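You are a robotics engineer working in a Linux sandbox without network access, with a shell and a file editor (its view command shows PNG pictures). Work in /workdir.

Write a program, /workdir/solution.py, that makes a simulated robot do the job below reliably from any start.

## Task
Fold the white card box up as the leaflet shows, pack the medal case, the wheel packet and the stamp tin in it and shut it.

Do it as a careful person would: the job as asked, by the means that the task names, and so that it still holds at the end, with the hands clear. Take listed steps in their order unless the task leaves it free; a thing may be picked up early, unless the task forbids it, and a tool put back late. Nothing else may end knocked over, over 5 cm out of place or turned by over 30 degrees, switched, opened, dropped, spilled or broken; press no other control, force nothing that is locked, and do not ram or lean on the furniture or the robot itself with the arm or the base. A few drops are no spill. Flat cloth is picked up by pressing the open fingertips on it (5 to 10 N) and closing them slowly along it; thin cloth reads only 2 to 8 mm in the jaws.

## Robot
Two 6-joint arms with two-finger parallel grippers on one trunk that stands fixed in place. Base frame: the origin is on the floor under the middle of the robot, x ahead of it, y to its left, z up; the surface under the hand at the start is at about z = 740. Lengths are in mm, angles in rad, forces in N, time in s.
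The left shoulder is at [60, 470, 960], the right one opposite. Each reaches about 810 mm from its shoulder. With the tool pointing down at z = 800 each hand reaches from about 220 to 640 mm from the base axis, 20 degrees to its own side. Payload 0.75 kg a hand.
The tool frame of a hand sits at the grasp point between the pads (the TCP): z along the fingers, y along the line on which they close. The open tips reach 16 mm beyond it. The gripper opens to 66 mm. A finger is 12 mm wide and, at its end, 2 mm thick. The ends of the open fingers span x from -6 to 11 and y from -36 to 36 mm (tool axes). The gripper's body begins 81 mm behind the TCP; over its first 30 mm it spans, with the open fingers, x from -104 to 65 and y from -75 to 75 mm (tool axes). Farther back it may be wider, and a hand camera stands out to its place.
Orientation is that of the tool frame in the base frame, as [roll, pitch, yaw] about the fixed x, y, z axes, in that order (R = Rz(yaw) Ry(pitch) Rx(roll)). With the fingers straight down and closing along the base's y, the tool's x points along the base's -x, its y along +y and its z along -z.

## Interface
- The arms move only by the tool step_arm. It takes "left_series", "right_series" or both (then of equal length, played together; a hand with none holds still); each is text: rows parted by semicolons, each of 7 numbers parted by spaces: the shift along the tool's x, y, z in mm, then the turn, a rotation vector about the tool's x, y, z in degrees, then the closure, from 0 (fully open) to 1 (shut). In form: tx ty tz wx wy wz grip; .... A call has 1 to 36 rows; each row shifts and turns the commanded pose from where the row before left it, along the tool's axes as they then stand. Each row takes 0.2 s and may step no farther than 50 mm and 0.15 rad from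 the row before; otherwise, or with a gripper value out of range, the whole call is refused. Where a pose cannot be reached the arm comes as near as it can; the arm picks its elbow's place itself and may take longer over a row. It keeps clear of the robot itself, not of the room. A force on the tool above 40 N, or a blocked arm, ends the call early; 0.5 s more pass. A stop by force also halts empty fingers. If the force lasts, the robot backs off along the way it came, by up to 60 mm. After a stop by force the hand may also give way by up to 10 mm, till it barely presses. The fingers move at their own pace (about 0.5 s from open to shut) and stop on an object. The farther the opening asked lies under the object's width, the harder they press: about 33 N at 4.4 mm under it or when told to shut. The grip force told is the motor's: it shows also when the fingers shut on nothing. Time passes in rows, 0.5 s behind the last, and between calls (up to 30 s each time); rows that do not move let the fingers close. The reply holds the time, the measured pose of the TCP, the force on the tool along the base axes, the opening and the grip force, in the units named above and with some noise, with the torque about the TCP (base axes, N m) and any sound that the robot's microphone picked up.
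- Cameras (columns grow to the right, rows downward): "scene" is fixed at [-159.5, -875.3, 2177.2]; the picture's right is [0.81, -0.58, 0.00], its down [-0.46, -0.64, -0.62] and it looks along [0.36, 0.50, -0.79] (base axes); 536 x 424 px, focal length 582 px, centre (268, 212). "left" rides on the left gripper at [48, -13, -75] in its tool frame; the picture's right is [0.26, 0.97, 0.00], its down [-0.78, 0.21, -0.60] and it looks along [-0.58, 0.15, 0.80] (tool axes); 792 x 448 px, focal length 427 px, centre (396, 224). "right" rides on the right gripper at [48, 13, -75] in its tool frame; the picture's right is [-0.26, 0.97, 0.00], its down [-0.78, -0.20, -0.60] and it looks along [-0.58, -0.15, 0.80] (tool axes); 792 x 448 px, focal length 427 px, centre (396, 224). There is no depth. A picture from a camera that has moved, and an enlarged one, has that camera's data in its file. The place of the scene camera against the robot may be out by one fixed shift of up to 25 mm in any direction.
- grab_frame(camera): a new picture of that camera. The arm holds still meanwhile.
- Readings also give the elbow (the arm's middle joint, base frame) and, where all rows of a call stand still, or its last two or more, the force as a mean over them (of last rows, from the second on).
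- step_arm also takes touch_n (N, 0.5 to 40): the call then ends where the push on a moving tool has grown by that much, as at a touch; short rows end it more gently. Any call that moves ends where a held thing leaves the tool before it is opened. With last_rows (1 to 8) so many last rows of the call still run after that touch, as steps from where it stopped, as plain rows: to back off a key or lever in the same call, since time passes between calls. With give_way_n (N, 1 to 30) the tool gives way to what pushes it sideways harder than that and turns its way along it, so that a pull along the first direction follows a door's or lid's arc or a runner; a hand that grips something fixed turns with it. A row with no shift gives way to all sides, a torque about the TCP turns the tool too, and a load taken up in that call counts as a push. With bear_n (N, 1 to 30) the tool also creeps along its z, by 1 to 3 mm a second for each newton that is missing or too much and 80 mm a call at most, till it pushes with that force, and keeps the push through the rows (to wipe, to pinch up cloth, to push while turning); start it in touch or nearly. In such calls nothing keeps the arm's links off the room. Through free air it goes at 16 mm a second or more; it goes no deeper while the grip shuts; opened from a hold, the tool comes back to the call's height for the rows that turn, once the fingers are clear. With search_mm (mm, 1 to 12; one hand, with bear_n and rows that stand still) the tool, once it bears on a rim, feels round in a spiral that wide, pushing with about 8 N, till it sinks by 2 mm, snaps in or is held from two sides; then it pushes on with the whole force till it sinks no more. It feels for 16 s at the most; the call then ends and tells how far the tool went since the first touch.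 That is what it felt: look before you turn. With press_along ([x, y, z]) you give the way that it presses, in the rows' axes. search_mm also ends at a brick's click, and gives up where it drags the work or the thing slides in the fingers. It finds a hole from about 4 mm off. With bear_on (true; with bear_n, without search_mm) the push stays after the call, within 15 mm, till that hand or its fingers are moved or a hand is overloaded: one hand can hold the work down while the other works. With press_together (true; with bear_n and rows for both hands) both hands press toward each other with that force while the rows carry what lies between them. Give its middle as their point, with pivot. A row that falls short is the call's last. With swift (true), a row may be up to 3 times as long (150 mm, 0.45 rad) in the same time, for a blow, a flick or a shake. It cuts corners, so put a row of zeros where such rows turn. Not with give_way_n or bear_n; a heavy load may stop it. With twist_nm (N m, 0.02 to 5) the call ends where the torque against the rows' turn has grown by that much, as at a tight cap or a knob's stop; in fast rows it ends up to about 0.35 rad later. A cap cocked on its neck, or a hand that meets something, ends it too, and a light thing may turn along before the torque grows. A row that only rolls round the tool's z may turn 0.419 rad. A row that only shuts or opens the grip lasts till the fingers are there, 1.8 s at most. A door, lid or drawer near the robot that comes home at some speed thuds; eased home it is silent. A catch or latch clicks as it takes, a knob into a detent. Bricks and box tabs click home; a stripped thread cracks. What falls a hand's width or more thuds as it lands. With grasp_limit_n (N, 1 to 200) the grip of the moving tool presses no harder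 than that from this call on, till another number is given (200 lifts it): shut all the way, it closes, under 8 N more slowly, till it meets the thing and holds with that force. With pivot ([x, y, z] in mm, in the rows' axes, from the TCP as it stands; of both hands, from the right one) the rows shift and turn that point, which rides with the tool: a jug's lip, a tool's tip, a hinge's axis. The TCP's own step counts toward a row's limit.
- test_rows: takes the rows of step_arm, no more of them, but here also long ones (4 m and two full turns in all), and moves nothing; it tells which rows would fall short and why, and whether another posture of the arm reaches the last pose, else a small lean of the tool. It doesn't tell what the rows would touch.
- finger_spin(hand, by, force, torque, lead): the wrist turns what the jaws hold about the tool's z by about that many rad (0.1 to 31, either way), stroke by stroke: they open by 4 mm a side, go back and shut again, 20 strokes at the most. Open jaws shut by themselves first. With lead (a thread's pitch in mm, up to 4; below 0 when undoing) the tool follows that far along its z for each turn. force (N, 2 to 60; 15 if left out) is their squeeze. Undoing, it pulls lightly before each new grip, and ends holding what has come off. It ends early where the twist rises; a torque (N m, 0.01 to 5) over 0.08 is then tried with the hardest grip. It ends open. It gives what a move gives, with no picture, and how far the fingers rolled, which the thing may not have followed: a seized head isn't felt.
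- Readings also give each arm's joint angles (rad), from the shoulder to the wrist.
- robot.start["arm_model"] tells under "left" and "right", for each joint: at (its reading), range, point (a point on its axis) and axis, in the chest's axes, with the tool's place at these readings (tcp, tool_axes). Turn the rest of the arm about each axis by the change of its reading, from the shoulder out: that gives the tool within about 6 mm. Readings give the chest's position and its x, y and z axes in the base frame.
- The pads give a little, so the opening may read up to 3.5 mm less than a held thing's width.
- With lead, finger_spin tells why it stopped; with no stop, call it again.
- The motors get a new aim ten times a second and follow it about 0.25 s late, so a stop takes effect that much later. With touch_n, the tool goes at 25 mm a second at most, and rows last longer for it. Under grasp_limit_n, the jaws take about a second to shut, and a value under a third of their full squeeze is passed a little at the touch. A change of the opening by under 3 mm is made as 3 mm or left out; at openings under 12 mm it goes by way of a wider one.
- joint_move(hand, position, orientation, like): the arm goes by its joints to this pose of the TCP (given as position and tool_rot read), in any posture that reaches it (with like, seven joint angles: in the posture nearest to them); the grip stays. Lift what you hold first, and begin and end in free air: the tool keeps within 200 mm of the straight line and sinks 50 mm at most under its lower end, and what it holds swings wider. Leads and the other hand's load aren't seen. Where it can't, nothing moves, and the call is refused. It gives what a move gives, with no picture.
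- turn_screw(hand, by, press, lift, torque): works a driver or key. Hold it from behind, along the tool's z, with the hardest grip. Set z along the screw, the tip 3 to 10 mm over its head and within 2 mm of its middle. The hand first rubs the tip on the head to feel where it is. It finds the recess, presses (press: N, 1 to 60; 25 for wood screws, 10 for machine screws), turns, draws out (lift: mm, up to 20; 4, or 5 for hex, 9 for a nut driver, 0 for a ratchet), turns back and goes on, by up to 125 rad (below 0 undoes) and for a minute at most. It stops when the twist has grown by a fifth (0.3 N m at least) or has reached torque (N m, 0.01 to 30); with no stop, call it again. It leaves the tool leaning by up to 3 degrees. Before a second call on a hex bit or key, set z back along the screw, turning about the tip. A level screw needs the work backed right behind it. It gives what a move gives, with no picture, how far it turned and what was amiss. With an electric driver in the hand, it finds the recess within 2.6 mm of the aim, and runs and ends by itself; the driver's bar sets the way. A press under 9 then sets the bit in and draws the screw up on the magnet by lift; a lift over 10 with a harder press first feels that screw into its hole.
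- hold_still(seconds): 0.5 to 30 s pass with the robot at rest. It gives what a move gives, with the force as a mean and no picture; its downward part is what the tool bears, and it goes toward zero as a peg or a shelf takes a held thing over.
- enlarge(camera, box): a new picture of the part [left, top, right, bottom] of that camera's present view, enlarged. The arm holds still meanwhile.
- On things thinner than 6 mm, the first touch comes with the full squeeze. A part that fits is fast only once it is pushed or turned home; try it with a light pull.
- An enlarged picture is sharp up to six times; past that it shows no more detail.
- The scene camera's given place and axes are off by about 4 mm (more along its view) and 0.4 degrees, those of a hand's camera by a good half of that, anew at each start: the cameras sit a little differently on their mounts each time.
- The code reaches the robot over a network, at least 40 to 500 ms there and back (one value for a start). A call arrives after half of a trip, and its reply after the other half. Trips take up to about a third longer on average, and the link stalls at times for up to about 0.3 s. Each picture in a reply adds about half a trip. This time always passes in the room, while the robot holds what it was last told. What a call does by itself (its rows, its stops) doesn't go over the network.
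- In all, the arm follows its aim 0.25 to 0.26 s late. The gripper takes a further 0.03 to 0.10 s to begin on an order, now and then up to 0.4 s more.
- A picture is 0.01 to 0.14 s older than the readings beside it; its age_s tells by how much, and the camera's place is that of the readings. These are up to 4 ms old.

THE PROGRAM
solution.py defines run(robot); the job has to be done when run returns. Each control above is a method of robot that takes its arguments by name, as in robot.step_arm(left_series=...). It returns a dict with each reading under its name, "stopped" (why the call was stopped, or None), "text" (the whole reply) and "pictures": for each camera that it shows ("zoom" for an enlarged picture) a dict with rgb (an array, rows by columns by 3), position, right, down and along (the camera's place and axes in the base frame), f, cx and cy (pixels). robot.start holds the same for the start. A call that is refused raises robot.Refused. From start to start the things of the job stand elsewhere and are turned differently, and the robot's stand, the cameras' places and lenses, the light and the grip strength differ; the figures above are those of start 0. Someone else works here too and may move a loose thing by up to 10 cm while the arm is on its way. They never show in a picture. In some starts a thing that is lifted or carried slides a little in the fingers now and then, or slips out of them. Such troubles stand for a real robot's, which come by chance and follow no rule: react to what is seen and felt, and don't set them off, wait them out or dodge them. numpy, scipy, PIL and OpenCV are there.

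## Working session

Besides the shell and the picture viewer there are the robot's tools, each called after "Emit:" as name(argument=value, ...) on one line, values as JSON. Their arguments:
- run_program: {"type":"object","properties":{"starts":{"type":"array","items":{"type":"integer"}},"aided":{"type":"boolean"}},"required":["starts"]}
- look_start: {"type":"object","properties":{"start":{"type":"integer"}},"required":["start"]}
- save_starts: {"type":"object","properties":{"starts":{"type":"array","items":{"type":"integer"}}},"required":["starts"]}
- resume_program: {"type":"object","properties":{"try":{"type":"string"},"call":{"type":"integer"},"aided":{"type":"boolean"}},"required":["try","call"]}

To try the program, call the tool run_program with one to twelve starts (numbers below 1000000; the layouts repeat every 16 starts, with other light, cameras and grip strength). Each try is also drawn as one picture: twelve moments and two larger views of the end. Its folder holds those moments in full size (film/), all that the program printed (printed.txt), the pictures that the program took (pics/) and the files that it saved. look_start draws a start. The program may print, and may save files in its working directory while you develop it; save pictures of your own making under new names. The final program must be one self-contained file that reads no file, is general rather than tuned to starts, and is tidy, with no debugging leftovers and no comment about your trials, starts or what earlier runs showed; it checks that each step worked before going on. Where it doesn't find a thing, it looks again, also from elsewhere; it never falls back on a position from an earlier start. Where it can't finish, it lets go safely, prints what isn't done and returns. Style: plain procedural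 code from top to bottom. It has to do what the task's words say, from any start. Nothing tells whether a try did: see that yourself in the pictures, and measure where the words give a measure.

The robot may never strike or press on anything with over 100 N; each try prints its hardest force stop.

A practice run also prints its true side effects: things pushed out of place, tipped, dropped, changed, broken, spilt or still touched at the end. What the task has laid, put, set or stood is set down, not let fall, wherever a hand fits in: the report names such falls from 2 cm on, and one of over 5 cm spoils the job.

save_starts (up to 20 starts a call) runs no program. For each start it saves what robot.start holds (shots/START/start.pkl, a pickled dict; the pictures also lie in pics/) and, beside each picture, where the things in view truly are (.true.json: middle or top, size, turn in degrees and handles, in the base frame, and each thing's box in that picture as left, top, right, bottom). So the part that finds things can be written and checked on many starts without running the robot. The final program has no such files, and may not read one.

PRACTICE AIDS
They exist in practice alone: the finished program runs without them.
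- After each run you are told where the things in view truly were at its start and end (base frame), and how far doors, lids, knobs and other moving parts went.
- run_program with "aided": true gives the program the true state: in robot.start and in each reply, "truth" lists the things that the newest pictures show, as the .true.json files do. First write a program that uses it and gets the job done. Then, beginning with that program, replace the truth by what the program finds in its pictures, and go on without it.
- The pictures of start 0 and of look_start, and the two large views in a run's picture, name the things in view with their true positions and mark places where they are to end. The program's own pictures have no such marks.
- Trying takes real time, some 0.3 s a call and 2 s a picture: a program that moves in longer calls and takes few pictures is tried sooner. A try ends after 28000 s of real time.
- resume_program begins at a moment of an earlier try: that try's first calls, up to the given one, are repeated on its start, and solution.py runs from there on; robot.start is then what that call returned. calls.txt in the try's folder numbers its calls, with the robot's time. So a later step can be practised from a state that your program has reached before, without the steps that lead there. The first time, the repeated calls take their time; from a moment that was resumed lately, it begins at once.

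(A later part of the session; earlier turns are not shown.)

```bash
cd /workdir; cat src/f_motion.py
```

```text
# ---------------------------------------------------------------- moving

# How far each joint comes to rest from its command, after moving up and after moving down.
LAG_RISING = np.radians([-0.08, 0.40, 0.03, -0.30, -0.17, -0.10])
LAG_FALLING = np.radians([0.08, 0.70, 0.75, 0.13, 0.18, 0.15])
LAG_PER_LOAD = np.radians([0, 0.21, 0, 0, 0, 0])      # more after moving down, for each N m at the shoulder
STIFFNESS = vec(72, 265, 240, 70, 70, 20) * 1000      # of the joints, in N mm a radian


def joints_now(hand):
    q = read_joints(hand)
    return q + joint_error(q, state['errors'][hand])


def pose_now(hand):
    return (*forward(hand, joints_now(hand)), state['opening'][hand], NO_PUSH)


def pose_aimed(hand):
    return (*forward(hand, state['aim'][hand]), state['opening'][hand], NO_PUSH)


def body_now(hand):
    return balls(hand, state['aim'][hand], state['opening'][hand])


def jaws(hand):
    return state['reply'][hand + '_opening']


def tips(pose):
    return pose[0] + TIP * pose[1][:, 2]


def tip_rates(hand, q):
    """How the finger tips move with each joint."""
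    places = np.array([tips(forward(hand, q + d)) for d in np.vstack([np.zeros(6), 1e-4 * np.eye(6)])])
    return (places[1:] - places[0]) / 1e-4


def compliance(hand, q):
    """How far (mm) the finger tips give for each newton."""
    rates = tip_rates(hand, q)
    return rates.T @ (rates / STIFFNESS[:, None])


def wait(seconds):
    state['reply'] = state['robot'].hold_still(seconds=seconds)


def take_over(hand):
    """Carry on from where the hand is, its command being its reading."""
    state['command'][hand] = read_pose(hand)
    state['aim'][hand] = joints_now(hand)
    state['lag'][hand] = np.zeros(6)
    state['trim'][hand] = np.zeros(6)
    state['push'][hand] = NO_PUSH


def anchor():
    """Make the hands' commands known, by ordering them to where they are in free air."""
    for hand in HANDS:
        take_over(hand)
        reply = state['reply']
        state['reply'] = state['robot'].joint_move(hand=hand, position=list(reply[hand + '_position']),
                                                   orientation=list(reply[hand + '_tool_rot']),
                                                   like=list(reply[hand + '_joint angles']))
    state['adrift'] = False


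def rows_for(hand, path):
    """The rows for a path, allowing for the joints' errors, lag and give, and the hand's state after them."""
    (p, R), aim, lag, rows = state['command'][hand], state['aim'][hand], state['lag'][hand], []
    for q, opening, push in path:
        if np.any(q != aim):
            lag = np.clip(lag - 4 * (q - aim), LAG_RISING, LAG_FALLING + LAG_PER_LOAD * weight_loads(q)[0])
        off = joint_error(q, state['errors'][hand]) + lag + state['trim'][hand]
        p1, R1 = forward(hand, q - off + tip_rates(hand, q) @ push / STIFFNESS)
        rows.append([*R.T @ (p1 - p), *np.degrees(rot_vector(R.T @ R1)), np.clip(1 - opening / 66, 0, 1)])
        p, R, aim = p1, R1, q
    text = '; '.join(' '.join('%.3f' % value for value in row) for row in rows)
    return text, dict(command=(p, R), aim=aim, lag=lag, opening=path[-1][1], push=path[-1][2])


def play(paths, loose=False, **options):
    """Run paths of (true joint angles, opening, push), one entry a row.

    With loose it does not matter if what was between the fingers comes free."""
    while any(paths.values()):
        count = min(36, max(len(path) for path in paths.values()))
        series = {hand: rows_for(hand, (path + path[-1:] * count)[:count]) for hand, path in paths.items() if path}
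        reply = state['robot'].step_arm(**{hand + '_series': text for hand, (text, _) in series.items()}, **options)
        state['reply'], stopped = reply, reply['stopped']
        state['clicked'] |= 'click' in reply['text']
        for hand, (_, after) in series.items():
            for key, value in after.items():
                state[key][hand] = value
        if stopped and loose and 'left the tool' in stopped:
            count = int((re.findall(r'row (\d+)', stopped) or [count])[0])
            for hand in series:
                q = paths[hand][:max(1, count - 1)][-1][0]
                state['command'][hand] = forward(hand, q - joint_error(q, state['errors'][hand]))
            paths, state['adrift'] = {hand: paths[hand][count:] or [row_now(hand)] for hand in series}, True
            continue
        if stopped:
            for hand in HANDS:
                take_over(hand)
        shortfalls = [float(mm) for mm in re.findall(r'short by ([\d.]+) mm', reply['text'])]
        state['adrift'] |= bool(stopped or shortfalls)
        if stopped or max(shortfalls, default=0) > 4:
            raise Trouble(stopped or 'an arm fell short of its aim')
        paths = {hand: path[count:] for hand, path in paths.items()}


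def row_now(hand):
    return state['aim'][hand], state['opening'][hand], state['push'][hand]


def straight_path(hand, row, pose, step):
    """Rows from a row to a pose along a straight line, step mm each."""
    (q, opening0, push0), (p1, R1, opening1, push1) = row, pose
    p0, R0 = forward(hand, q)
    turn, path = rot_vector(R0.T @ R1), []
    count = int(np.ceil(max(np.linalg.norm(p1 - p0) / step, np.linalg.norm(turn) / min(0.1, step / 70),
                            np.linalg.norm(push1 - push0) / 4, 0.5)))
    for s in np.arange(1, count + 1) / count:
        before, q = q, inverse(hand, p0 + s * (p1 - p0), R0 @ rot(s * turn), like=q)
        if q is None or np.abs(q - before).max() > 0.6:
            raise Trouble('the %s hand cannot reach %s' % (hand, np.round(p1)))
        path.append((q, opening0 + s * (opening1 - opening0), push0 + s * (push1 - push0)))
    return path


def move_both(poses, step=8.0, **options):
    """Move hands in step with each other, each along straight lines through its own list of poses."""
    paths = {hand: [row_now(hand)] for hand in poses}
    for k in range(max(len(each) for each in poses.values())):
        legs = {hand: straight_path(hand, paths[hand][-1], each[min(k, len(each) - 1)], step)
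                for hand, each in poses.items()}
        count = max(len(leg) for leg in legs.values())
        for hand, leg in legs.items():
            paths[hand] += [leg[((i + 1) * len(leg) - 1) // count] for i in range(count)]
    play({hand: path[1:] for hand, path in paths.items()}, **options)


def move(hand, *poses, step=8.0, **options):
    move_both({hand: poses}, step, **options)


def follow(hand, poses, limit, extra=NO_PUSH):
    """Move through poses, pushing by up to limit harder where the tips lag; gives that extra push."""
    for p, R, opening, push in poses:
        move(hand, (p, R, opening, push + extra), step=3, loose=True)
        lag = tips(pose_aimed(hand)) - tips(pose_now(hand))
        extra = extra + 0.5 * np.linalg.solve(compliance(hand, state['aim'][hand]), lag)
        extra = extra * limit / max(limit, np.linalg.norm(extra))
    return extra


def trim(*hands):
    """Allow from now on for how far these hands, which touch nothing, have come to rest from their aim."""
    for hand in hands:
        state['trim'][hand] = np.clip(state['trim'][hand] + joints_now(hand) - state['aim'][hand], -0.02, 0.02)


def swing(hand, corners):
    """Joint angles, one set a row, that lead through these postures with all joints moving together."""
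    joints = []
    for a, b in zip(corners, corners[1:]):
        poses = [forward(hand, q) for q in np.linspace(a, b, 9)]
        pace = max(max(np.linalg.norm(v[0] - u[0]) / 30, np.linalg.norm(v[1] - u[1]) / 0.145)
                   for u, v in zip(poses, poses[1:]))
        joints += list(np.linspace(a, b, int(np.ceil(8 * pace)) + 1)[1:])
    return joints or corners[-1:]


def travel(hand, pose):
    """Take the hand to a pose by a way that is clear of everything."""
    start, goal = state['aim'][hand], inverse(hand, *pose[:2])
    if goal is None:
        raise Trouble('the %s hand cannot reach %s' % (hand, np.round(pose[0])))
    shapes, other, rng = [card_shape({}, (), 14)], body_now(other_hand(hand)), np.random.default_rng(0)
    upward, best = vec(0, -1, 0.6, 0, 0.3, 0), (np.inf, None)
    for size in np.linspace(0, 1, 40):
        detour = size * rng.normal(0, [0.3, 0, 0.3, 0, 0.3, 0])
        corners = [np.clip(q + np.sqrt(size) * rng.uniform(0, 0.8) * upward + detour, *LIMITS.T) for q in (start, goal)]
        joints = swing(hand, [start, *corners, goal])
        lack = sum(tightness(balls(hand, q, pose[2]), shapes, other, 14) + 99 * max(0, 0.25 - q[4]) for q in joints)
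        if lack + 0.1 * len(joints) < best[0]:
            best = lack + 0.1 * len(joints), joints
        if lack < 2:
            break
    play({hand: [(q, pose[2], NO_PUSH) for q in best[1]]}, loose=True)


def park(*hands):
    for hand in hands:
        travel(hand, (vec(330, 450 * SIDE[hand], 1010), axes(-UP, Y), 66.0, NO_PUSH))


def let_go():
    """Ease off, open the fingers and draw the hands back, whatever they were doing."""
    for hand in sorted(HANDS, key=lambda hand: hand == state['holder']):
        pose = backed(pose_now(hand), 0, min(66.0, jaws(hand) + 22))
        if tips(pose)[2] < TABLE + 220:
            for each in (pose, raised(backed(pose, 30), 5), raised(backed(pose, 60), 25)):
                try:
                    move(hand, each, step=5, loose=True, grasp_limit_n=200)
                except (Trouble, state['robot'].Refused):
                    pass
    state['holder'] = None
    state['folds']['tilt'] = 0.0


def begin(robot):
    state.update(robot=robot, reply=robot.start, command={}, aim={}, lag={}, trim={}, push={}, holder=None,
                 clicked=False, locked=False,
                 opening={hand: 66.0 for hand in HANDS}, box=vec(410, 0, 0), goods={}, leaflet=[],
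                 folds={name: 0.0 for name in NAMES[1:] + ['tilt']},
                 errors={'scene': np.zeros(6), 'left': np.zeros(15), 'right': np.zeros(15)})
    anchor()
```

```bash
cd /workdir/runs; cat > ../tool/pry.py <<'E'
import glob,re,sys
for d in sorted(sum([glob.glob('/workdir/runs/%s_start*'%r) for r in sys.argv[1:]],[])):
    try: L=open(d+'/log.txt').read().split('\n')
    except: continue
    box=''
    for i,l in enumerate(L):
        if l.startswith('#3 '): break
        m=re.match(r'\s+(\d+) ([lr])\[(-?9\d) 25\d \d\] e',l)
        if m:
            nxt=[x for x in L[i+1:i+25] if x.startswith('  >')]
            prev=[x for x in L[i-3:i] if 'e[' in x][-1]
            print(d[-11:].replace('_start',':'),prev.split(None,1)[1].split('|')[0],'->',' '.join(l.split('|')[0].split()[1:9]),'STOP' if '!stop' in L[i-1] else '','=>',(re.findall(r' l=\d+',nxt[0]) or ['-'])[0] if nxt else '')
E
python3 ../tool/pry.py 081 082 083; grep -n "def pad_at" -A10 ../src/*.py | cut -d- -f3-; grep -n "def at(" -A8 ../src/*.py | cut -d- -f3-;  grep -n "def lowest_corner" -A6 ../src/*.py | cut -d- -f3-
```

```text
081:14 l[101 263 2] e[0 0 0] 30.0  -> l[98 254 2] e[-1 0 0] 32.1 F23  =>  l=31
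081:16 l[-100 264 2] e[0 0 0] 29.9  -> l[-96 255 2] e[2 -1 0] 31.0 r[-33  =>  l=31
081:18 l[-95 266 2] e[0 -1 1] 30.3  -> l[-91 257 2] e[1 -1 1] 33.3 F28  =>  l=31
081:22 l[-95 266 2] e[1 0 1] 29.6  -> l[-91 257 2] e[2 -1 2] 33.2 F28  =>  l=33
081:24 l[-95 266 2] e[-2 0 -2] 29.7  -> l[-91 257 2] e[-2 0 -2] 32.7 F26  =>  l=31
081:25 r[95 266 2] e[0 1 0] 30.4  -> r[91 257 2] e[-1 -1 0] 31.8 l[33  =>  l=30
081:27 l[-95 266 2] e[-1 1 -2] 29.9  -> l[-91 257 2] e[0 -1 -1] 31.7 F23  =>  l=28
081:29 l[-100 264 2] e[-2 3 1] 30.7 F25  -> l[-96 255 2] e[1 -1 1] 32.2 F26  =>  l=31
082:17 l[-95 266 2] e[0 1 1] 29.9  -> l[-91 259 2] e[0 0 0] 29.4 r[-32 STOP => -
082:17 l[-91 259 2] e[0 0 0] 29.4 r[-32 112 6] e[0 0 0] 55.6  -> l[-91 259 2] e[-1 1 1] 50.7  => -
082:17 l[-95 266 2] e[0 2 1] 29.9  -> l[-91 257 2] e[1 -1 2] 31.7 F23  =>  l=31
082:19 l[-95 266 2] e[0 0 0] 30.0  -> l[-91 257 2] e[1 0 0] 32.0 F26  =>  l=31
082:23 r[95 266 2] e[2 -2 -2] 29.6  -> r[91 257 2] e[2 0 -2] 31.8 l[33  =>  l=32
082:26 l[101 263 2] e[-1 -1 1] 30.1  -> l[98 254 2] e[-1 -1 1] 31.8 F23  =>  l=31
082:28 l[-100 264 2] e[1 0 0] 30.1  -> l[-96 255 2] e[3 -1 0] 32.5 F29  =>  l=30
082:30 l[101 263 2] e[-1 0 0] 29.5  -> l[98 254 2] e[-2 -1 0] 32.4 F24  =>  l=31
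082:31 l[-100 264 2] e[-1 0 0] 29.9  -> l[-98 257 2] e[0 0 0] 29.3 r[-32 STOP => -
082:31 l[-98 257 2] e[0 0 0] 29.3 r[-32 110 4] e[0 0 0] 55.5  -> l[-98 257 2] e[0 1 1] 50.5  => -
082:31 l[-100 264 2] e[-1 0 0] 30.0  -> l[-96 255 2] e[1 -2 0] 31.8 F23  =>  l=32
082:40 l[-95 266 2] e[0 0 -1] 29.6  -> l[-91 257 2] e[0 0 -1] 32.0 F27  =>  l=31
083:20 l[101 263 2] e[1 0 0] 30.0  -> l[98 254 2] e[-2 -2 0] 31.4 r[33  => -
083:20 l[101 263 2] e[-1 2 -1] 29.9  -> l[98 254 2] e[-2 -1 0] 31.9 F23  => -
083:20 l[101 263 2] e[1 0 0] 30.0  -> l[98 254 2] e[0 -1 0] 31.9 F26  =>  l=34
083:21 l[101 263 2] e[-1 -1 0] 30.2  -> l[98 254 2] e[-1 -2 1] 32.5 r[33  => -
083:21 l[101 263 2] e[0 0 1] 29.8  -> l[98 254 2] e[-1 -3 1] 32.7 r[33  => -
083:21 l[101 263 2] e[1 0 1] 30.4  -> l[99 256 3] e[0 0 0] 34.8 r[35 STOP => -
083:21 l[99 256 3] e[0 0 0] 34.8 r[35 111 4] e[0 0 0] 55.7  -> l[99 256 3] e[0 0 1] 55.9  => -
083:21 l[101 263 2] e[0 1 1] 29.8  -> l[98 254 2] e[-2 -3 1] 33.2 F25  => -
083:33 l[-95 266 2] e[0 1 0] 30.1  -> l[-91 257 2] e[1 -1 1] 31.4 F23  =>  l=31
083:47 l[-100 264 2] e[0 2 0] 30.9 F22  -> l[-96 259 2] e[0 0 0] 29.4 r[-33 STOP => -
083:47 l[-96 259 2] e[0 0 0] 29.4 r[-33 116 8] e[0 0 0] 55.5  -> l[-96 259 2] e[0 1 1] 51.3  => -
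083:47 l[-100 264 2] e[0 0 0] 30.6  -> l[-98 259 3] e[0 0 0] 36.0 r[-32 STOP => -
083:47 l[-98 259 3] e[0 0 0] 36.0 r[-32 116 8] e[0 0 0] 55.5  -> l[-98 259 3] e[1 1 1] 57.9  => -
083:47 l[-100 264 2] e[1 0 0] 30.6  -> l[-96 255 2] e[3 -1 0] 32.7 F32  =>  l=31
083:56 l[-95 266 2] e[-1 0 -1] 30.1  -> l[-91 257 2] e[0 0 -1] 32.0 F23  =>  l=19
../src/e_plan.py:41:def pad_at(point, T, facing, opening, push=NO_PUSH):
    """Pose with the lowest corner of the pad that looks along facing at point."""
    return at(point + np.sign(facing @ T[:, 1]) * opening / 2 * T[:, 1] - lowest_corner(T), T, opening, push)


def backed(pose, distance, opening=None):
    """The pose drawn back along the fingers, pushing on nothing."""
    return pose[0] - distance * pose[1][:, 2], pose[1], pose[2] if opening is None else opening, NO_PUSH


def raised(pose, height):
../src/e_plan.py:30:def at(tip, T, opening=0.0, push=NO_PUSH):
    """Pose with the middle between the finger tips at tip and tool axes T, all in the box frame."""
    R, origin = box_frame(state['box'])
    return origin + R @ (tip - TIP * T[:, 2]), R @ T, opening, R @ push


def lowest_corner(T):
    """From the middle of a finger's end to its lowest corner."""
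    return (3.5 - 5.5 * np.clip(T[2, 0] / 0.05, -1, 1)) * T[:, 0]
../src/e_plan.py:36:def lowest_corner(T):
    """From the middle of a finger's end to its lowest corner."""
    return (3.5 - 5.5 * np.clip(T[2, 0] / 0.05, -1, 1)) * T[:, 0]


def pad_at(point, T, facing, opening, push=NO_PUSH):
    """Pose with the lowest corner of the pad that looks along facing at point."""
```

```bash
cd /workdir; cat src/e_plan.py; cat src/b_model.py | sed -n 1,60p
```

```text
# ---------------------------------------------------------------- choosing postures that reach and keep clear
# A pose is (TCP, tool axes, opening, push): the push is the force that the finger tips are to exert there.

NO_PUSH = np.zeros(3)
# The hand as balls (x, y, z, radius) in the tool frame; a finger's y counts from its pad.
PALM = np.array([[x, y, -83, 21] for x in (-21, 21) for y in (-59, -20, 20, 59)]
                + [[46, 0, -80, 24], [-62, 0, -113, 27], [-88, 0, -113, 27],
                   [0, 0, -125, 44], [0, 0, -165, 38], [0, 0, -200, 42]], float)
FINGER = np.array([[x, y, z, y] for xs, y, z in (((0, 7), 3, 11), ((-3, 7), 6, -2), ((-7, 8), 8.5, -14),
                                                   ((-9, 9), 11, -28), ((-8, 8), 14, -46)) for x in xs], float)
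PLATFORM = (np.eye(3), np.zeros(3), vec(-400, -600, 783), vec(175, 600, 833))
SHOULDERS = (np.eye(3), np.zeros(3), vec(-400, -560, 833), vec(140, 560, 1030))
PANEL_LOW = np.array([[*np.min(panel[3], 0), -CARD / 2] for panel in PANELS.values()])
PANEL_HIGH = np.array([[*np.max(panel[3], 0), CARD / 2] for panel in PANELS.values()])
EASY, HARD = 12.0, 40.0                     # costs up to which a plan is good, and is still tried


def lean(degrees, heading):
    """The way the fingers point when they lean from straight down toward the level direction heading."""
    a = np.radians(degrees)
    return np.sin(a) * heading - np.cos(a) * UP


def level(degrees):
    return vec(np.cos(np.radians(degrees)), np.sin(np.radians(degrees)), 0)


def at(tip, T, opening=0.0, push=NO_PUSH):
    """Pose with the middle between the finger tips at tip and tool axes T, all in the box frame."""
    R, origin = box_frame(state['box'])
    return origin + R @ (tip - TIP * T[:, 2]), R @ T, opening, R @ push


def lowest_corner(T):
    """From the middle of a finger's end to its lowest corner."""
    return (3.5 - 5.5 * np.clip(T[2, 0] / 0.05, -1, 1)) * T[:, 0]


def pad_at(point, T, facing, opening, push=NO_PUSH):
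    """Pose with the lowest corner of the pad that looks along facing at point."""
    return at(point + np.sign(facing @ T[:, 1]) * opening / 2 * T[:, 1] - lowest_corner(T), T, opening, push)


def backed(pose, distance, opening=None):
    """The pose drawn back along the fingers, pushing on nothing."""
    return pose[0] - distance * pose[1][:, 2], pose[1], pose[2] if opening is None else opening, NO_PUSH


def raised(pose, height):
    return pose[0] + height * UP, pose[1], pose[2], NO_PUSH


def balls(hand, q, opening):
    """The arm from the elbow on as balls (x, y, z, radius) in the base frame; the fingers come last."""
    p, R = forward(hand, q)
    finger = FINGER + [0, opening / 2, 0, 0]
    local = np.vstack([PALM, finger, finger * [1, -1, 1, 1]])
    elbow = shoulder(hand) + rot_z(-SIDE[hand] * q[0]) @ rot_y(q[1]) @ vec(60, 0, 300)
    arm = elbow + np.outer([0, 0.2, 0.4, 0.6, 0.8], p - WRIST * R[:, 2] - elbow)
    return np.column_stack([np.vstack([arm, p + local[:, :3] @ R.T]), np.append(np.full(5, 42.0), local[:, 3])])


def standing(Q, t):
    return (Q[:, 2, 2] < 0.99) | (t[:, 2] > 12 + CARD)


def card_shape(folds, touched=(), berth=-2.0):
    """The panels' axes and origins in the box frame, and how far the fingers are to keep off each."""
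    Q, t = (np.array(each) for each in zip(*panel_frames({**state['folds'], **folds}).values()))
    return Q, t, np.where(standing(Q, t) & ~np.isin(NAMES, touched), berth, -99.0)


def room_blocks():
    """The robot's trunk, the leaflet and the goods: axes, origins, and two opposite corners of each."""
    goods = [(rot_z(place[3]), place[:3], -GOODS[name] * [0.5, 0.5, 0], GOODS[name] * [0.5, 0.5, 1])
             for name, place in state['goods'].items()]
    return [np.array(each) for each in zip(PLATFORM, SHOULDERS, *state['leaflet'], *goods)]


def gaps(points, Q, t, low, high):
    """Distance of each point from each block."""
    local = ((points[None] - t[:, None]) @ Q).swapaxes(0, 1)
    return np.sqrt((np.maximum(np.maximum(low - local, local - high), 0) ** 2).sum(-1))


def tightness(body, shapes, other=None, berth=-2.0):
    """How many mm are lacking for the balls of an arm to be clear of everything; the fingers need only berth."""
    points, radii, solid = body[:, :3], body[:, 3:], len(body) - 2 * len(FINGER)
    room, height = room_blocks(), points[:, 2:] - radii - TABLE
    margins = np.where(room[3][:, 2] > 50, 14, 4)
    margins[0] = 24
    lack = [np.max(margins + radii - gaps(points, *room)), 12 - height[:solid].min(), berth - height.min()]
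    R, origin = box_frame(state['box'])
    for Q, t, berths in shapes:
        gap = gaps((points - origin) @ R, Q, t, PANEL_LOW, PANEL_HIGH) - radii
        lack += [max(8, berth) - gap[:solid].min(), np.max(berths - gap[solid:])]
    if other is not None:
        lack.append(22 - np.min(cdist(points, other[:, :3]) - radii - other[:, 3]))
    return max(0.0, *lack)


def strain(q):
    """A cost for joints near their ends, an arm at full stretch and a wrist that is nearly straight."""
    margin = np.minimum(q - LIMITS[:, 0], LIMITS[:, 1] - q).min()
    return 60 * max(0, 0.25 - margin) + 30 * max(0, 0.85 - q[2]) + 60 * max(0, 0.4 - q[4]) \
        + 4 * max(0, abs(q[3]) - 1.3) + 0.3 * abs(q[5])


def judge(hand, steps, other=None, bound=np.inf):
    """Cost of a series of (pose, shapes of the card), and the balls that it sweeps; other counts for the first."""
    joints = [None]
    if not steps:
        return np.inf, None
    for pose, _ in steps:
        q = inverse(hand, *pose[:2], like=joints[-1])
        if q is None or strain(q) >= bound or (len(joints) > 1 and np.abs(q - joints[-1]).max() > 2.0):
            return np.inf, None
        joints.append(q)
    cost, swept = 0.0, []
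    for q, (pose, shapes) in zip(joints[1:], steps):
        swept.append(balls(hand, q, pose[2]))
        cost, other = max(cost, strain(q) + 2 * tightness(swept[-1], shapes, other)), None
        if cost >= bound:
            return np.inf, None
    return cost, np.vstack(swept)


def choose(hand, options, steps_of, other=None, bound=HARD):
    """The best of the options (price, option): its cost, the option and the balls that it sweeps."""
    best = (np.inf, None, None)
    for price, option in sorted(options, key=lambda each: each[0]):
        if price >= bound:
            break
        cost, swept = judge(hand, steps_of(option), other, bound - price)
        if cost < np.inf:
            best, bound = (price + cost, option, swept), price + cost
    return best


def cheapest(plans):
    return min(plans, key=lambda plan: plan[0])


def other_hand(hand):
    return HANDS[1 - HANDS.index(hand)]


# ---------------------------------------------------------------- the card blank
# Box frame: origin on the table under the middle of the base, y toward the lid, z up.

CARD = 3.0


def mirrored(outline):
    return [(-x, y) for x, y in outline][::-1]


def symmetric(half):
    return half + mirrored(half)


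SIDE_WALL = [(86.6, -78.2), (134.6, -78.2), (134.6, 78.2), (86.6, 78.2)]
FRONT_EAR = [(89.9, -138.6), (122.4, -138.6), (132.4, -118.8), (132.4, -78.2), (89.9, -78.2)]
BACK_EAR = [(89.9, 78.2), (132.4, 78.2), (132.4, 113.7), (122.4, 133.6), (89.9, 133.6)]
WING = [(81.9, 136.4), (89.5, 137.5), (97.8, 142.8), (105.8, 151.6), (113.8, 163.8), (121.9, 179.8),
        (121.9, 260.6), (81.9, 276.4)]
SLOT = [(29.2, -77.8), (29.2, -73.2), (66.2, -73.2), (66.2, -77.8)]
# name: the panel it hangs on, a point on the crease, the crease's direction, the outline when flat
PANELS = {
    'base': (None, None, None, symmetric([(86.6, -81.5), (86.6, 81.7)])),
    'side+': ('base', (86.6, 0), (0, -1), SIDE_WALL),
    'side-': ('base', (-86.6, 0), (0, 1), mirrored(SIDE_WALL)),
    'front ear+': ('side+', (0, -78.2), (-1, 0), FRONT_EAR),
    'front ear-': ('side-', (0, -78.2), (-1, 0), mirrored(FRONT_EAR)),
    'back ear+': ('side+', (0, 78.2), (1, 0), BACK_EAR),
    'back ear-': ('side-', (0, 78.2), (1, 0), mirrored(BACK_EAR)),
    'front': ('base', (0, -81.5), (-1, 0), symmetric([(88, -129.5), (88, -88.5), (86.3, -81.5)])),
    'top': ('front', (0, -129.5), (-1, 0), symmetric([(83.6, -136.3), (83.6, -129.5)])),
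    'inner': ('top', (0, -136.3), (-1, 0), symmetric([(29.6, -182.8), (32.2, -185.8), (63, -185.8), (65.3, -182.8),
                                                      (80.5, -182.8), (83.6, -143), (83.6, -136.3)])),
    'back': ('base', (0, 81.7), (1, 0), symmetric([(86.5, 81.7), (86.5, 129.7)])),
    'lid': ('back', (0, 129.7), (1, 0), symmetric([(82.6, 129.7), (82.6, 282.8)])),
    'wing+': ('lid', (81.9, 0), (0, -1), WING),
    'wing-': ('lid', (-81.9, 0), (0, 1), mirrored(WING)),
    'flap': ('lid', (0, 282.8), (1, 0), symmetric([(77, 282.8), (65, 322.8)])),
}
NAMES = list(PANELS)


def panel_frames(folds):
    """Rotation and shift of each panel in the box frame, for fold angles in degrees."""
    frames = {}
    for name, (parent, point, direction, _) in PANELS.items():
        if parent is None:
            R, c = rot_x(-np.radians(folds.get('tilt', 0.0))), vec(*PANELS['lid'][1], 0)
            frames[name] = R, c - R @ c + CARD / 2 * UP
            continue
        R, t = frames[parent]
        a, c = np.radians(folds.get(name, 0.0)), vec(*point, 0)
        Q = rot_x(a * direction[0]) if direction[0] else rot_y(a * direction[1])
        frames[name] = R @ Q, t + R @ (c - Q @ c)
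    return frames


def within(outline, points):
```

```bash
cd /workdir/tool; cat > x_pry.py <<'E'

def crease_lid(attempt):
    hand = state['lid hand']
    def pose(option, angle, out=0.0, height=0.0, inward=0.0, upward=0.0):
        side, T = option[:2]
        Q, t = panel_frames({'lid': angle})['lid']
        normal = vec(0.367 * side, 0.93, 0)
        return pad_at(t + Q @ (vec(100 * side, 269.3, -CARD / 2) + out * normal) + height * UP, T, -normal, 30.0, Q @ (upward * UP - inward * normal))
    def opts(side, pad=6):
        normal = vec(0.367 * side, 0.93, 0); along = np.cross(UP, normal); Q = rot(np.radians(pad) * along)
        return [(0.1 * abs(tilt), (side, axes(Q @ lean(tilt, along), roll * Q @ normal), tilt, roll)) for tilt in range(-20, 21, 10) for roll in (1, -1)]
    steps = lambda each: [(pose(each, angle), [card_shape({'lid': min(angle, 55)}, NAMES)]) for angle in (0, 30, 55)]
    def plan(side): return plan_pair(hand, opts(side), steps, [(33 * side, 108)], [90])
    _, option, hold = arrange(lambda: cheapest(plan(side) for side in (1, -1)))
    DBG['n']=2; save('p')
    side = option[0]; normal = vec(0.367 * side, 0.93, 0); along = np.cross(UP, normal)
    B = box_frame(state['box'])[0] @ np.c_[normal, along, UP]
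    print('\nchosen', side, option[2:], [(o[2:], round(judge(hand, steps(o))[0],1)) for _, o in opts(side)])
    def say(tag):
        T=DBG['truth']; w='wing+' if side>0 else 'wing-'
        p=pose_now(hand); 
        print(' ', tag, 'e', (tips(p) - tips(pose_aimed(hand))) @ B, 'op %.1f' % jaws(hand), 'F', np.round(vec(*state['reply'][hand + '_ft_force']) @ B), 'padtilt %.1f'%np.degrees(np.arcsin(-p[1][:,2]@B[:,0])), [T[n]['now'] if n in T else None for n in ('lid', w)])
    travel(hand, pose(option, 0, 10, 90))
    press(other_hand(hand), hold, 15)
    for o in [option]+[o for _, o in opts(side) if o[3]==option[3] and o[2] in(-10,0,10) and o[2]!=option[2] and judge(hand, steps(o)[:1])[0]<30]:
        print('option', o[2:], np.round(inverse(hand,*pose(o,0)[:2]),2), 'C', (B.T@compliance(hand,inverse(hand,*pose(o,0)[:2]))@B).round(1).tolist())
        try:
            move(hand, pose(o, 0, 10, 40)); move(hand, pose(o, 0, 10, 12)); trim(hand)
            move(hand, pose(o, 0, 10), pose(o, 0, 10, upward=-8), step=3); say('down')
            for k in (1,2,3,4):
                move(hand, pose(o, 0, 10-2.5*k, inward=2.5*k, upward=-8+.5*k), step=3); say('in%d'%k)
            state['robot'].grab_frame(camera=hand)
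            for angle in (0,2,4,7,10):
                move(hand, pose(o, angle, inward=10, upward=angle/15), step=4); say('up%d'%angle)
            move(hand, pose(o, 3, inward=3), pose(o, 3, 10))
        except Trouble as e:
            print(e); move(hand, raised(pose_now(hand), 30)); 
    raise Halt
E
./mk.py from=83:21:2 x=x_pry.py
```

```text
resume 083_start21 ['160', '296.3', 's', 'step_arm'] 296.3
```

Emit:
resume_program(try="083_start21", call=160, aided=true)

```text
start 21: the program ran to its end; ended at 413 s after 53 calls; force stops 1, the hardest at 40 N; side effects: sale box back is still touched; picture: runs/084_start21/film.png
truly, at the start (base frame, mm): white card box middle [413.0, 124.0, 741.0], turned 34.0 degrees; medal case middle [284.0, -183.0, 750.0], turned -1.0 degrees; white card box inside top [412.0, 125.0, 743.0], turned 34.0 degrees; wheel packet middle [446.0, 453.0, 750.0], turned 131.0 degrees; stamp tin middle [378.0, -250.0, 749.0], turned -82.0 degrees; white card box left back ear middle [263.0, 149.0, 741.0], turned to 0.0 degrees (shut 90.0, open 0.0); white card box back wall middle [354.0, 212.0, 741.0], turned to -0.0 degrees (shut 90.0, open 0.0); white card box left side middle [322.0, 62.0, 741.0], turned to 0.0 degrees (shut 90.0, open 0.0); white card box left lid wing middle [213.0, 241.0, 741.0], turned to 0.0 degrees (shut 90.0, open 0.0); white card box lid middle [298.0, 295.0, 741.0], turned to 0.0 degrees (shut 90.0, open 0.0); white card box left front ear middle [382.0, -27.0, 741.0], turned to -0.0 degrees (shut 90.0, open 0.0); white card box right back ear middle [446.0, 273.0, 741.0], turned to 0.0 degrees (shut 90.0, open 0.0); white card box right lid wing middle [380.0, 354.0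, 741.0], turned to 0.0 degrees (shut 90.0, open 0.0); white card box right side middle [505.0, 186.0, 741.0], turned to 0.0 degrees (shut 90.0, open 0.0); white card box lid flap middle [244.0, 374.0, 741.0], turned to 0.0 degrees (shut 90.0, open 0.0); white card box front wall middle [473.0, 36.0, 741.0], turned to -0.0 degrees (shut 90.0, open 0.0)
truly, at the end (base frame, mm): white card box middle [400.0, -92.0, 742.0], turned 31.0 degrees; medal case middle [497.0, -443.0, 750.0], turned -90.0 degrees; wheel packet middle [446.0, 453.0, 750.0], turned 131.0 degrees; stamp tin middle [375.0, -442.0, 749.0], turned 179.0 degrees; white card box back wall middle [346.0, -1.0, 741.0], turned to -0.0 degrees (shut 90.0, open 0.0); white card box right lid wing middle [380.0, 139.0, 742.0], turned to 0.1 degrees (shut 90.0, open 0.0); white card box right back ear middle [442.0, 55.0, 742.0], turned to 0.0 degrees (shut 90.0, open 0.0); white card box lid middle [295.0, 85.0, 741.0], turned to 0.0 degrees (shut 90.0, open 0.0); white card box lid flap middle [246.0, 167.0, 741.0], turned to -0.0 degrees (shut 90.0, open 0.0); white card box right side middle [496.0, -36.0, 742.0], turned to 0.0 degrees (shut 90.0, open 0.0); white card box left back ear middle [252.0, -58.0, 742.0], turned to 0.0 degrees (shut 90.0, open 0.0); white card box left lid wing middle [207.0, 36.0, 742.0], turned to 0.0 degrees (shut 90.0, open 0.0); white card box left side middle [305.0, -149.0, 742.0], turned to 0.0 degrees (shut 90.0, open 0.0); white card box front wall middle [455.0, -183.0, 742.0], turned to -0.0 degrees (shut 90.0, open 0.0); white card box right front ear middle [550.0, -128.0, 742.0], turned to -0.0 degrees (shut 90.0, open 0.0); white card box left front ear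 middle [360.0, -241.0, 742.0], turned to -0.0 degrees (shut 90.0, open 0.0)
truly, parts that move: white card box left back ear turns from 90 (shut) to 0 (open) degrees: 0 at the start, 0 to 0 on the way, 0 at the end; white card box back wall turns from 90 (shut) to 0 (open) degrees: -0 at the start, -0 to -0 on the way, -0 at the end; white card box left side turns from 90 (shut) to 0 (open) degrees: 0 at the start, 0 to 0 on the way, 0 at the end; white card box left lid wing turns from 90 (shut) to 0 (open) degrees: 0 at the start, 0 to 0 on the way, 0 at the end; white card box lid turns from 90 (shut) to 0 (open) degrees: 0 at the start, 0 to 8.9 on the way, 0 at the end; white card box left front ear turns from 90 (shut) to 0 (open) degrees: -0 at the start, -0 to -0 on the way, -0 at the end; white card box right back ear turns from 90 (shut) to 0 (open) degrees: 0 at the start, 0 to 0 on the way, 0 at the end; white card box right lid wing turns from 90 (shut) to 0 (open) degrees: 0 at the start, 0 to 3.2 on the way, 0.1 at the end
```

```bash
cd /workdir/runs/084_start21; cat brief.txt; ls pics | tail -5
```

```text
#2 lift the lid off the table t=296   > x=394 y=-82 yaw=30
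 [c5 from inf, 8 plans 73s]
chosen 1 (0, 1) [((-20, 1), np.float64(1.7)), ((-20, -1), np.float64(8.1)), ((-10, 1), np.float64(0.3)), ((-10, -1), np.float64(0.6)), ((0, 1), np.float64(0.3)), ((0, -1), np.float64(0.7)), ((10, 1), np.float64(0.2)), ((10, -1), np.float64(0.8)), ((20, 1), np.float64(0.2)), ((20, -1), np.float64(0.8))]
option (0, 1) [0.7 0.5 1.9 0.1 0.6 0.8] C [[1.9, -0.4, -0.6], [-0.4, 2.3, -0.5], [-0.6, -0.5, 0.8]]
  down e [ 0.2 -0.9  0.6] op 30.4 F [-0. -1. 20.] padtilt 6.2 [0.0, 0.0]
  in1 e [ 2.1 -1.1  0.6] op 31.4 F [12.  7. 18.] padtilt 5.7 [0.0, 0.0]
  in2 e [ 4.2 -1.1  0.5] op 32.3 F [17.  8. 20.] padtilt 5.5 [0.0, 0.0]
  in3 e [ 5.7 -1.6  0.6] op 33.8 F [19.  8. 22.] padtilt 5.3 [0.0, 0.0]
  in4 e [-2.8 -1.2  0.9] op 32.5 F [15.  6. 13.] padtilt 6.2 [0.0, 0.0]
  up0 e [-3.1 -1.2  0.9] op 33.1 F [15.  4. 12.] padtilt 6.2 [0.0, 0.0]
  up2 e [-4.  -1.9 -1. ] op 33.1 F [ 5. -3. -8.] padtilt 6.5 [1.2, 0.7]
  up4 e [-3.9 -2.  -1.8] op 33.1 F [ 8. -2. -9.] padtilt 6.6 [2.8, 1.3]
  up7 e [-3.9 -2.  -0.9] op 33.1 F [ 6. -3. -8.] padtilt 6.8 [5.9, 2.7]
  up10 e [-3.4 -2.  -0.6] op 32.5 F [ 9. -1. -7.] padtilt 6.9 [8.9, 3.2]
option (-10, 1) [ 0.8  0.5  2.  -0.2  0.5  1.1] C [[2.1, -0.4, -0.7], [-0.4, 2.0, -0.5], [-0.7, -0.5, 0.8]]
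  down e [0.2 1.3 0.4] op 30.4 F [-2.  0. 17.] padtilt 5.6 [0.0, 1.0]
  in1 e [2.  1.2 0.6] op 31.5 F [13.  8. 19.] padtilt 5.4 [0.0, 1.0]
  in2 e [4.1 0.8 0.4] op 32.7 F [19.  9. 20.] padtilt 5.1 [0.0, 0.6]
  in3 e [5.9 0.9 0.4] op 34.0 F [20.  9. 24.] padtilt 5.0 [0.0, 0.3]
   !stop t=395 stopped in row 1 (left hand): the force on the tool passed its limit at 40 N (the readings are from after the 
stopped in row 1 (left hand): the force on the tool passed its limit at 40 N (the readings are from after the stop); the commanded pose is now the measured one
option (10, 1) [0.7 0.6 1.9 0.3 0.8 0.6] C [[1.8, -0.4, -0.5], [-0.4, 2.4, -0.4], [-0.5, -0.4, 0.8]]
  down e [ 1.3 -0.5  0.6] op 29.6 F [ 2.  2. 17.] padtilt 5.9 [0.0, 0.2]
  in1 e [ 3.  -0.7  0.6] op 30.8 F [11.  6. 18.] padtilt 5.6 [0.0, 0.2]
  in2 e [ 5.1 -0.9  0.6] op 31.5 F [15.  7. 19.] padtilt 5.3 [0.0, 0.2]
  in3 e [ 6.7 -0.8  0.5] op 32.9 F [20.  9. 20.] padtilt 5.2 [0.0, 0.1]
  in4 e [-2.6 -1.   0.9] op 31.5 F [13.  4. 10.] padtilt 6.1 [0.0, 0.1]
  up0 e [-8.9  1.9  1.3] op 30.8 F [9. 4. 2.] padtilt 6.5 [0.1, 0.1]
  up2 e [-11.2   1.    2.9] op 30.4 F [ 4.  1. -8.] padtilt 6.8 [2.7, 0.1]
  up4 e [-17.4   3.6   5. ] op 30.6 F [ 0.  0. -7.] padtilt 7.2 [0.0, 0.1]
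  up7 e [-16.8   4.1   4.9] op 30.6 F [ 0. -0. -7.] padtilt 7.2 [0.0, 0.1]
  up10 e [-16.8   4.5   4.7] op 30.6 F [ 1.  0. -7.] padtilt 7.2 [0.0, 0.1]
halt
end t=413 real 446
204_right.png
219_left.json
219_left.png
242_left.json
242_left.png
```

```bash
cd /workdir/tool; python3 - <<'E'
s=open('x_pry.py').read()
i=s.index("    for o in [option]+")
s=s[:i]+'''    o=option; force=10
    move(hand, pose(o, 0, 10, 12)); trim(hand)
    move(hand, pose(option, 0, 10), pose(option, 0, 10, upward=-8), step=3); say('down')
    move_both({hand: [pose(option, 0, inward=force, upward=-6)], **braced(0.5 * force * normal)}, step=3); say('in')
    for angles in ((0, 0, 2, 4, 7), (10, 15), (21.6,), (28.25,), (35,)):
        move(hand, *[pose(option, angle, inward=force * min(1, 1.6 - angle / 65), upward=min(angle / 15, 1.3)) for angle in angles], step=4); say('up%d'%angles[-1])
    raise Halt
'''
open('x_pry2.py','w').write(s)
E
./mk.py from=84:21:p x=x_pry2.py; sed -n '200,212p' ../runs/084_start21/calls.txt | cut -c1-60
```

```text
resume 084_start21 ['170', '332.3', 's', 'hold_still'] 332.3
200 397.9 s step_arm
201 399.3 s step_arm
202 401.2 s step_arm
203 402.0 s step_arm
204 402.9 s step_arm
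205 404.2 s step_arm
206 405.1 s step_arm
207 405.6 s grab_frame
208 406.8 s step_arm
209 407.9 s step_arm
210 408.9 s step_arm
211 410.0 s step_arm
212 411.1 s step_arm
```

Emit:
resume_program(try="084_start21", call=170, aided=true)

```text
start 21: the program ran to its end; ended at 366 s after 13 calls; force stops 0; side effects: sale box back is still touched; picture: runs/085_start21/film.png
truly, at the start (base frame, mm): white card box middle [413.0, 124.0, 741.0], turned 34.0 degrees; medal case middle [284.0, -183.0, 750.0], turned -1.0 degrees; white card box inside top [412.0, 125.0, 743.0], turned 34.0 degrees; wheel packet middle [446.0, 453.0, 750.0], turned 131.0 degrees; stamp tin middle [378.0, -250.0, 749.0], turned -82.0 degrees; white card box left back ear middle [263.0, 149.0, 741.0], turned to 0.0 degrees (shut 90.0, open 0.0); white card box back wall middle [354.0, 212.0, 741.0], turned to -0.0 degrees (shut 90.0, open 0.0); white card box left side middle [322.0, 62.0, 741.0], turned to 0.0 degrees (shut 90.0, open 0.0); white card box left lid wing middle [213.0, 241.0, 741.0], turned to 0.0 degrees (shut 90.0, open 0.0); white card box lid middle [298.0, 295.0, 741.0], turned to 0.0 degrees (shut 90.0, open 0.0); white card box left front ear middle [382.0, -27.0, 741.0], turned to -0.0 degrees (shut 90.0, open 0.0); white card box right back ear middle [446.0, 273.0, 741.0], turned to 0.0 degrees (shut 90.0, open 0.0); white card box right lid wing middle [380.0, 354.0, 741.0], turned to 0.0 degrees (shut 90.0, open 0.0); white card box right side middle [505.0, 186.0, 741.0], turned to 0.0 degrees (shut 90.0, open 0.0); white card box lid flap middle [244.0, 374.0, 741.0], turned to 0.0 degrees (shut 90.0, open 0.0); white card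 box front wall middle [473.0, 36.0, 741.0], turned to -0.0 degrees (shut 90.0, open 0.0)
truly, at the end (base frame, mm): white card box middle [394.0, -83.0, 741.0], turned 30.0 degrees; white card box inside top [393.0, -81.0, 743.0], turned 30.0 degrees; wheel packet middle [446.0, 453.0, 750.0], turned 131.0 degrees; stamp tin middle [375.0, -442.0, 749.0], turned 179.0 degrees; white card box back wall middle [342.0, 9.0, 741.0], turned to -0.0 degrees (shut 90.0, open 0.0); white card box right back ear middle [438.0, 63.0, 742.0], turned to 0.0 degrees (shut 90.0, open 0.0); white card box right lid wing middle [378.0, 149.0, 742.0], turned to 0.8 degrees (shut 90.0, open 0.0); white card box lid middle [292.0, 97.0, 742.0], turned to 0.1 degrees (shut 90.0, open 0.0); white card box right side middle [490.0, -28.0, 742.0], turned to 0.0 degrees (shut 90.0, open 0.0); white card box left back ear middle [246.0, -46.0, 742.0], turned to 0.0 degrees (shut 90.0, open 0.0); white card box lid flap middle [245.0, 180.0, 742.0], turned to -0.0 degrees (shut 90.0, open 0.0); white card box left side middle [298.0, -137.0, 742.0], turned to 0.0 degrees (shut 90.0, open 0.0); white card box front wall middle [446.0, -175.0, 742.0], turned to 0.0 degrees (shut 90.0, open 0.0); white card box wall top middle [460.0, -199.0, 742.0], turned to 0.0 degrees (shut 90.0, open 0.0); white card box inner wall middle [473.0, -222.0, 742.0], turned to 0.0 degrees (shut 90.0, open 0.0); leaflet middle [733.0, 183.0, 873.0], turned -80.0 degrees
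truly, parts that move: white card box left back ear turns from 90 (shut) to 0 (open) degrees: 0 at the start, 0 to 0 on the way, 0 at the end; white card box back wall turns from 90 (shut) to 0 (open) degrees: -0 at the start, -0 to -0 on the way, -0 at the end; white card box left side turns from 90 (shut) to 0 (open) degrees: 0 at the start, 0 to 0 on the way, 0 at the end; white card box left lid wing turns from 90 (shut) to 0 (open) degrees: 0 at the start, -3.1 to 1.4 on the way, 1.4 at the end; white card box lid turns from 90 (shut) to 0 (open) degrees: 0 at the start, 0 to 13.3 on the way, 0.1 at the end; white card box left front ear turns from 90 (shut) to 0 (open) degrees: -0 at the start, -0 to -0 on the way, 0 at the end; white card box right back ear turns from 90 (shut) to 0 (open) degrees: 0 at the start, 0 to 0 on the way, 0 at the end; white card box right lid wing turns from 90 (shut) to 0 (open) degrees: 0 at the start, 0 to 2.8 on the way, 0.8 at the end
```

```bash
cd /workdir/runs/085_start21; tail -n +3 brief.txt
```

```text
  down e [-0.3 -0.1  0.8] op 29.8 F [-3. -2. 14.] padtilt 6.2 [0.0, 0.0]
  in e [-2.8 -0.   0.8] op 32.7 F [14.  4. 11.] padtilt 6.5 [0.0, 0.0]
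  up7 e [-2.9 -1.  -0.3] op 32.5 F [10.  1. -8.] padtilt 6.6 [6.2, 2.4]
  up15 e [-2.3 -0.5 -1.9] op 32.1 F [  9.  -0. -11.] padtilt 6.6 [13.3, 2.8]
  up21 e [-16.2   6.3   4.5] op 30.4 F [ 0. -0. -7.] padtilt 8.2 [0.1, 0.8]
  up28 e [-14.7   7.2   2.6] op 30.4 F [ 1.  0. -7.] padtilt 7.7 [0.1, 0.8]
  up35 e [-13.    8.5   1.9] op 30.4 F [ 0. -0. -6.] padtilt 7.7 [0.1, 0.8]
halt
end t=366 real 96
```

```bash
cd /workdir/tool; python3 - <<'E'
s=open('x_pry.py').read()
i=s.index("    for o in [option]+")
s=s[:i]+'''    o=option
    def rel(tag):
        T=DBG['truth']
        if 'lid' in T and 'wing+' in T:
            Q,t=panel_frames({'lid':T['lid']['now'],'wing+':T['wing+']['now']})['wing+']; R,o_=box_frame(state['box']); p=pose_now(hand)
            c=tips(p)+p[1]@vec(3.5,jaws(hand)/2*np.sign(p[1][:,1]@B[:,0]),0)
            tag+=' rel%s'%((((c-o_)@R-t)@Q-vec(100,269.3,-1.5))@np.c_[normal,along,UP])
        say(tag)
    for force in (10,):
        move(hand, pose(o, 0, 10, 12)); trim(hand)
        move(hand, pose(option, 0, 10), pose(option, 0, 10, upward=-8), step=3); rel('down')
        move_both({hand: [pose(option, 0, inward=force, upward=-6)], **braced(0.5 * force * normal)}, step=3); rel('in')
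        for angles in ((0, 0, 2),(4,), (7,), (9,),(9,),(11,),(13,),(13,),(15,),(17,),(19,),(21,),(25,)):
            if angles==DBG.get('la'): wait(10); state['robot'].grab_frame(camera='scene'); state['robot'].enlarge(camera=hand,box=[250,150,600,448])
            else: move(hand, *[pose(option, angle, inward=force * min(1, 1.6 - angle / 65), upward=min(angle / 15, 1.3)) for angle in angles], step=4)
            DBG['la']=angles; rel('up%d'%angles[-1])
    raise Halt
'''
open('x_pry2.py','w').write(s)
E
./mk.py from=84:21:p x=x_pry2.py
```

```text
resume 084_start21 ['170', '332.3', 's', 'hold_still'] 332.3
```

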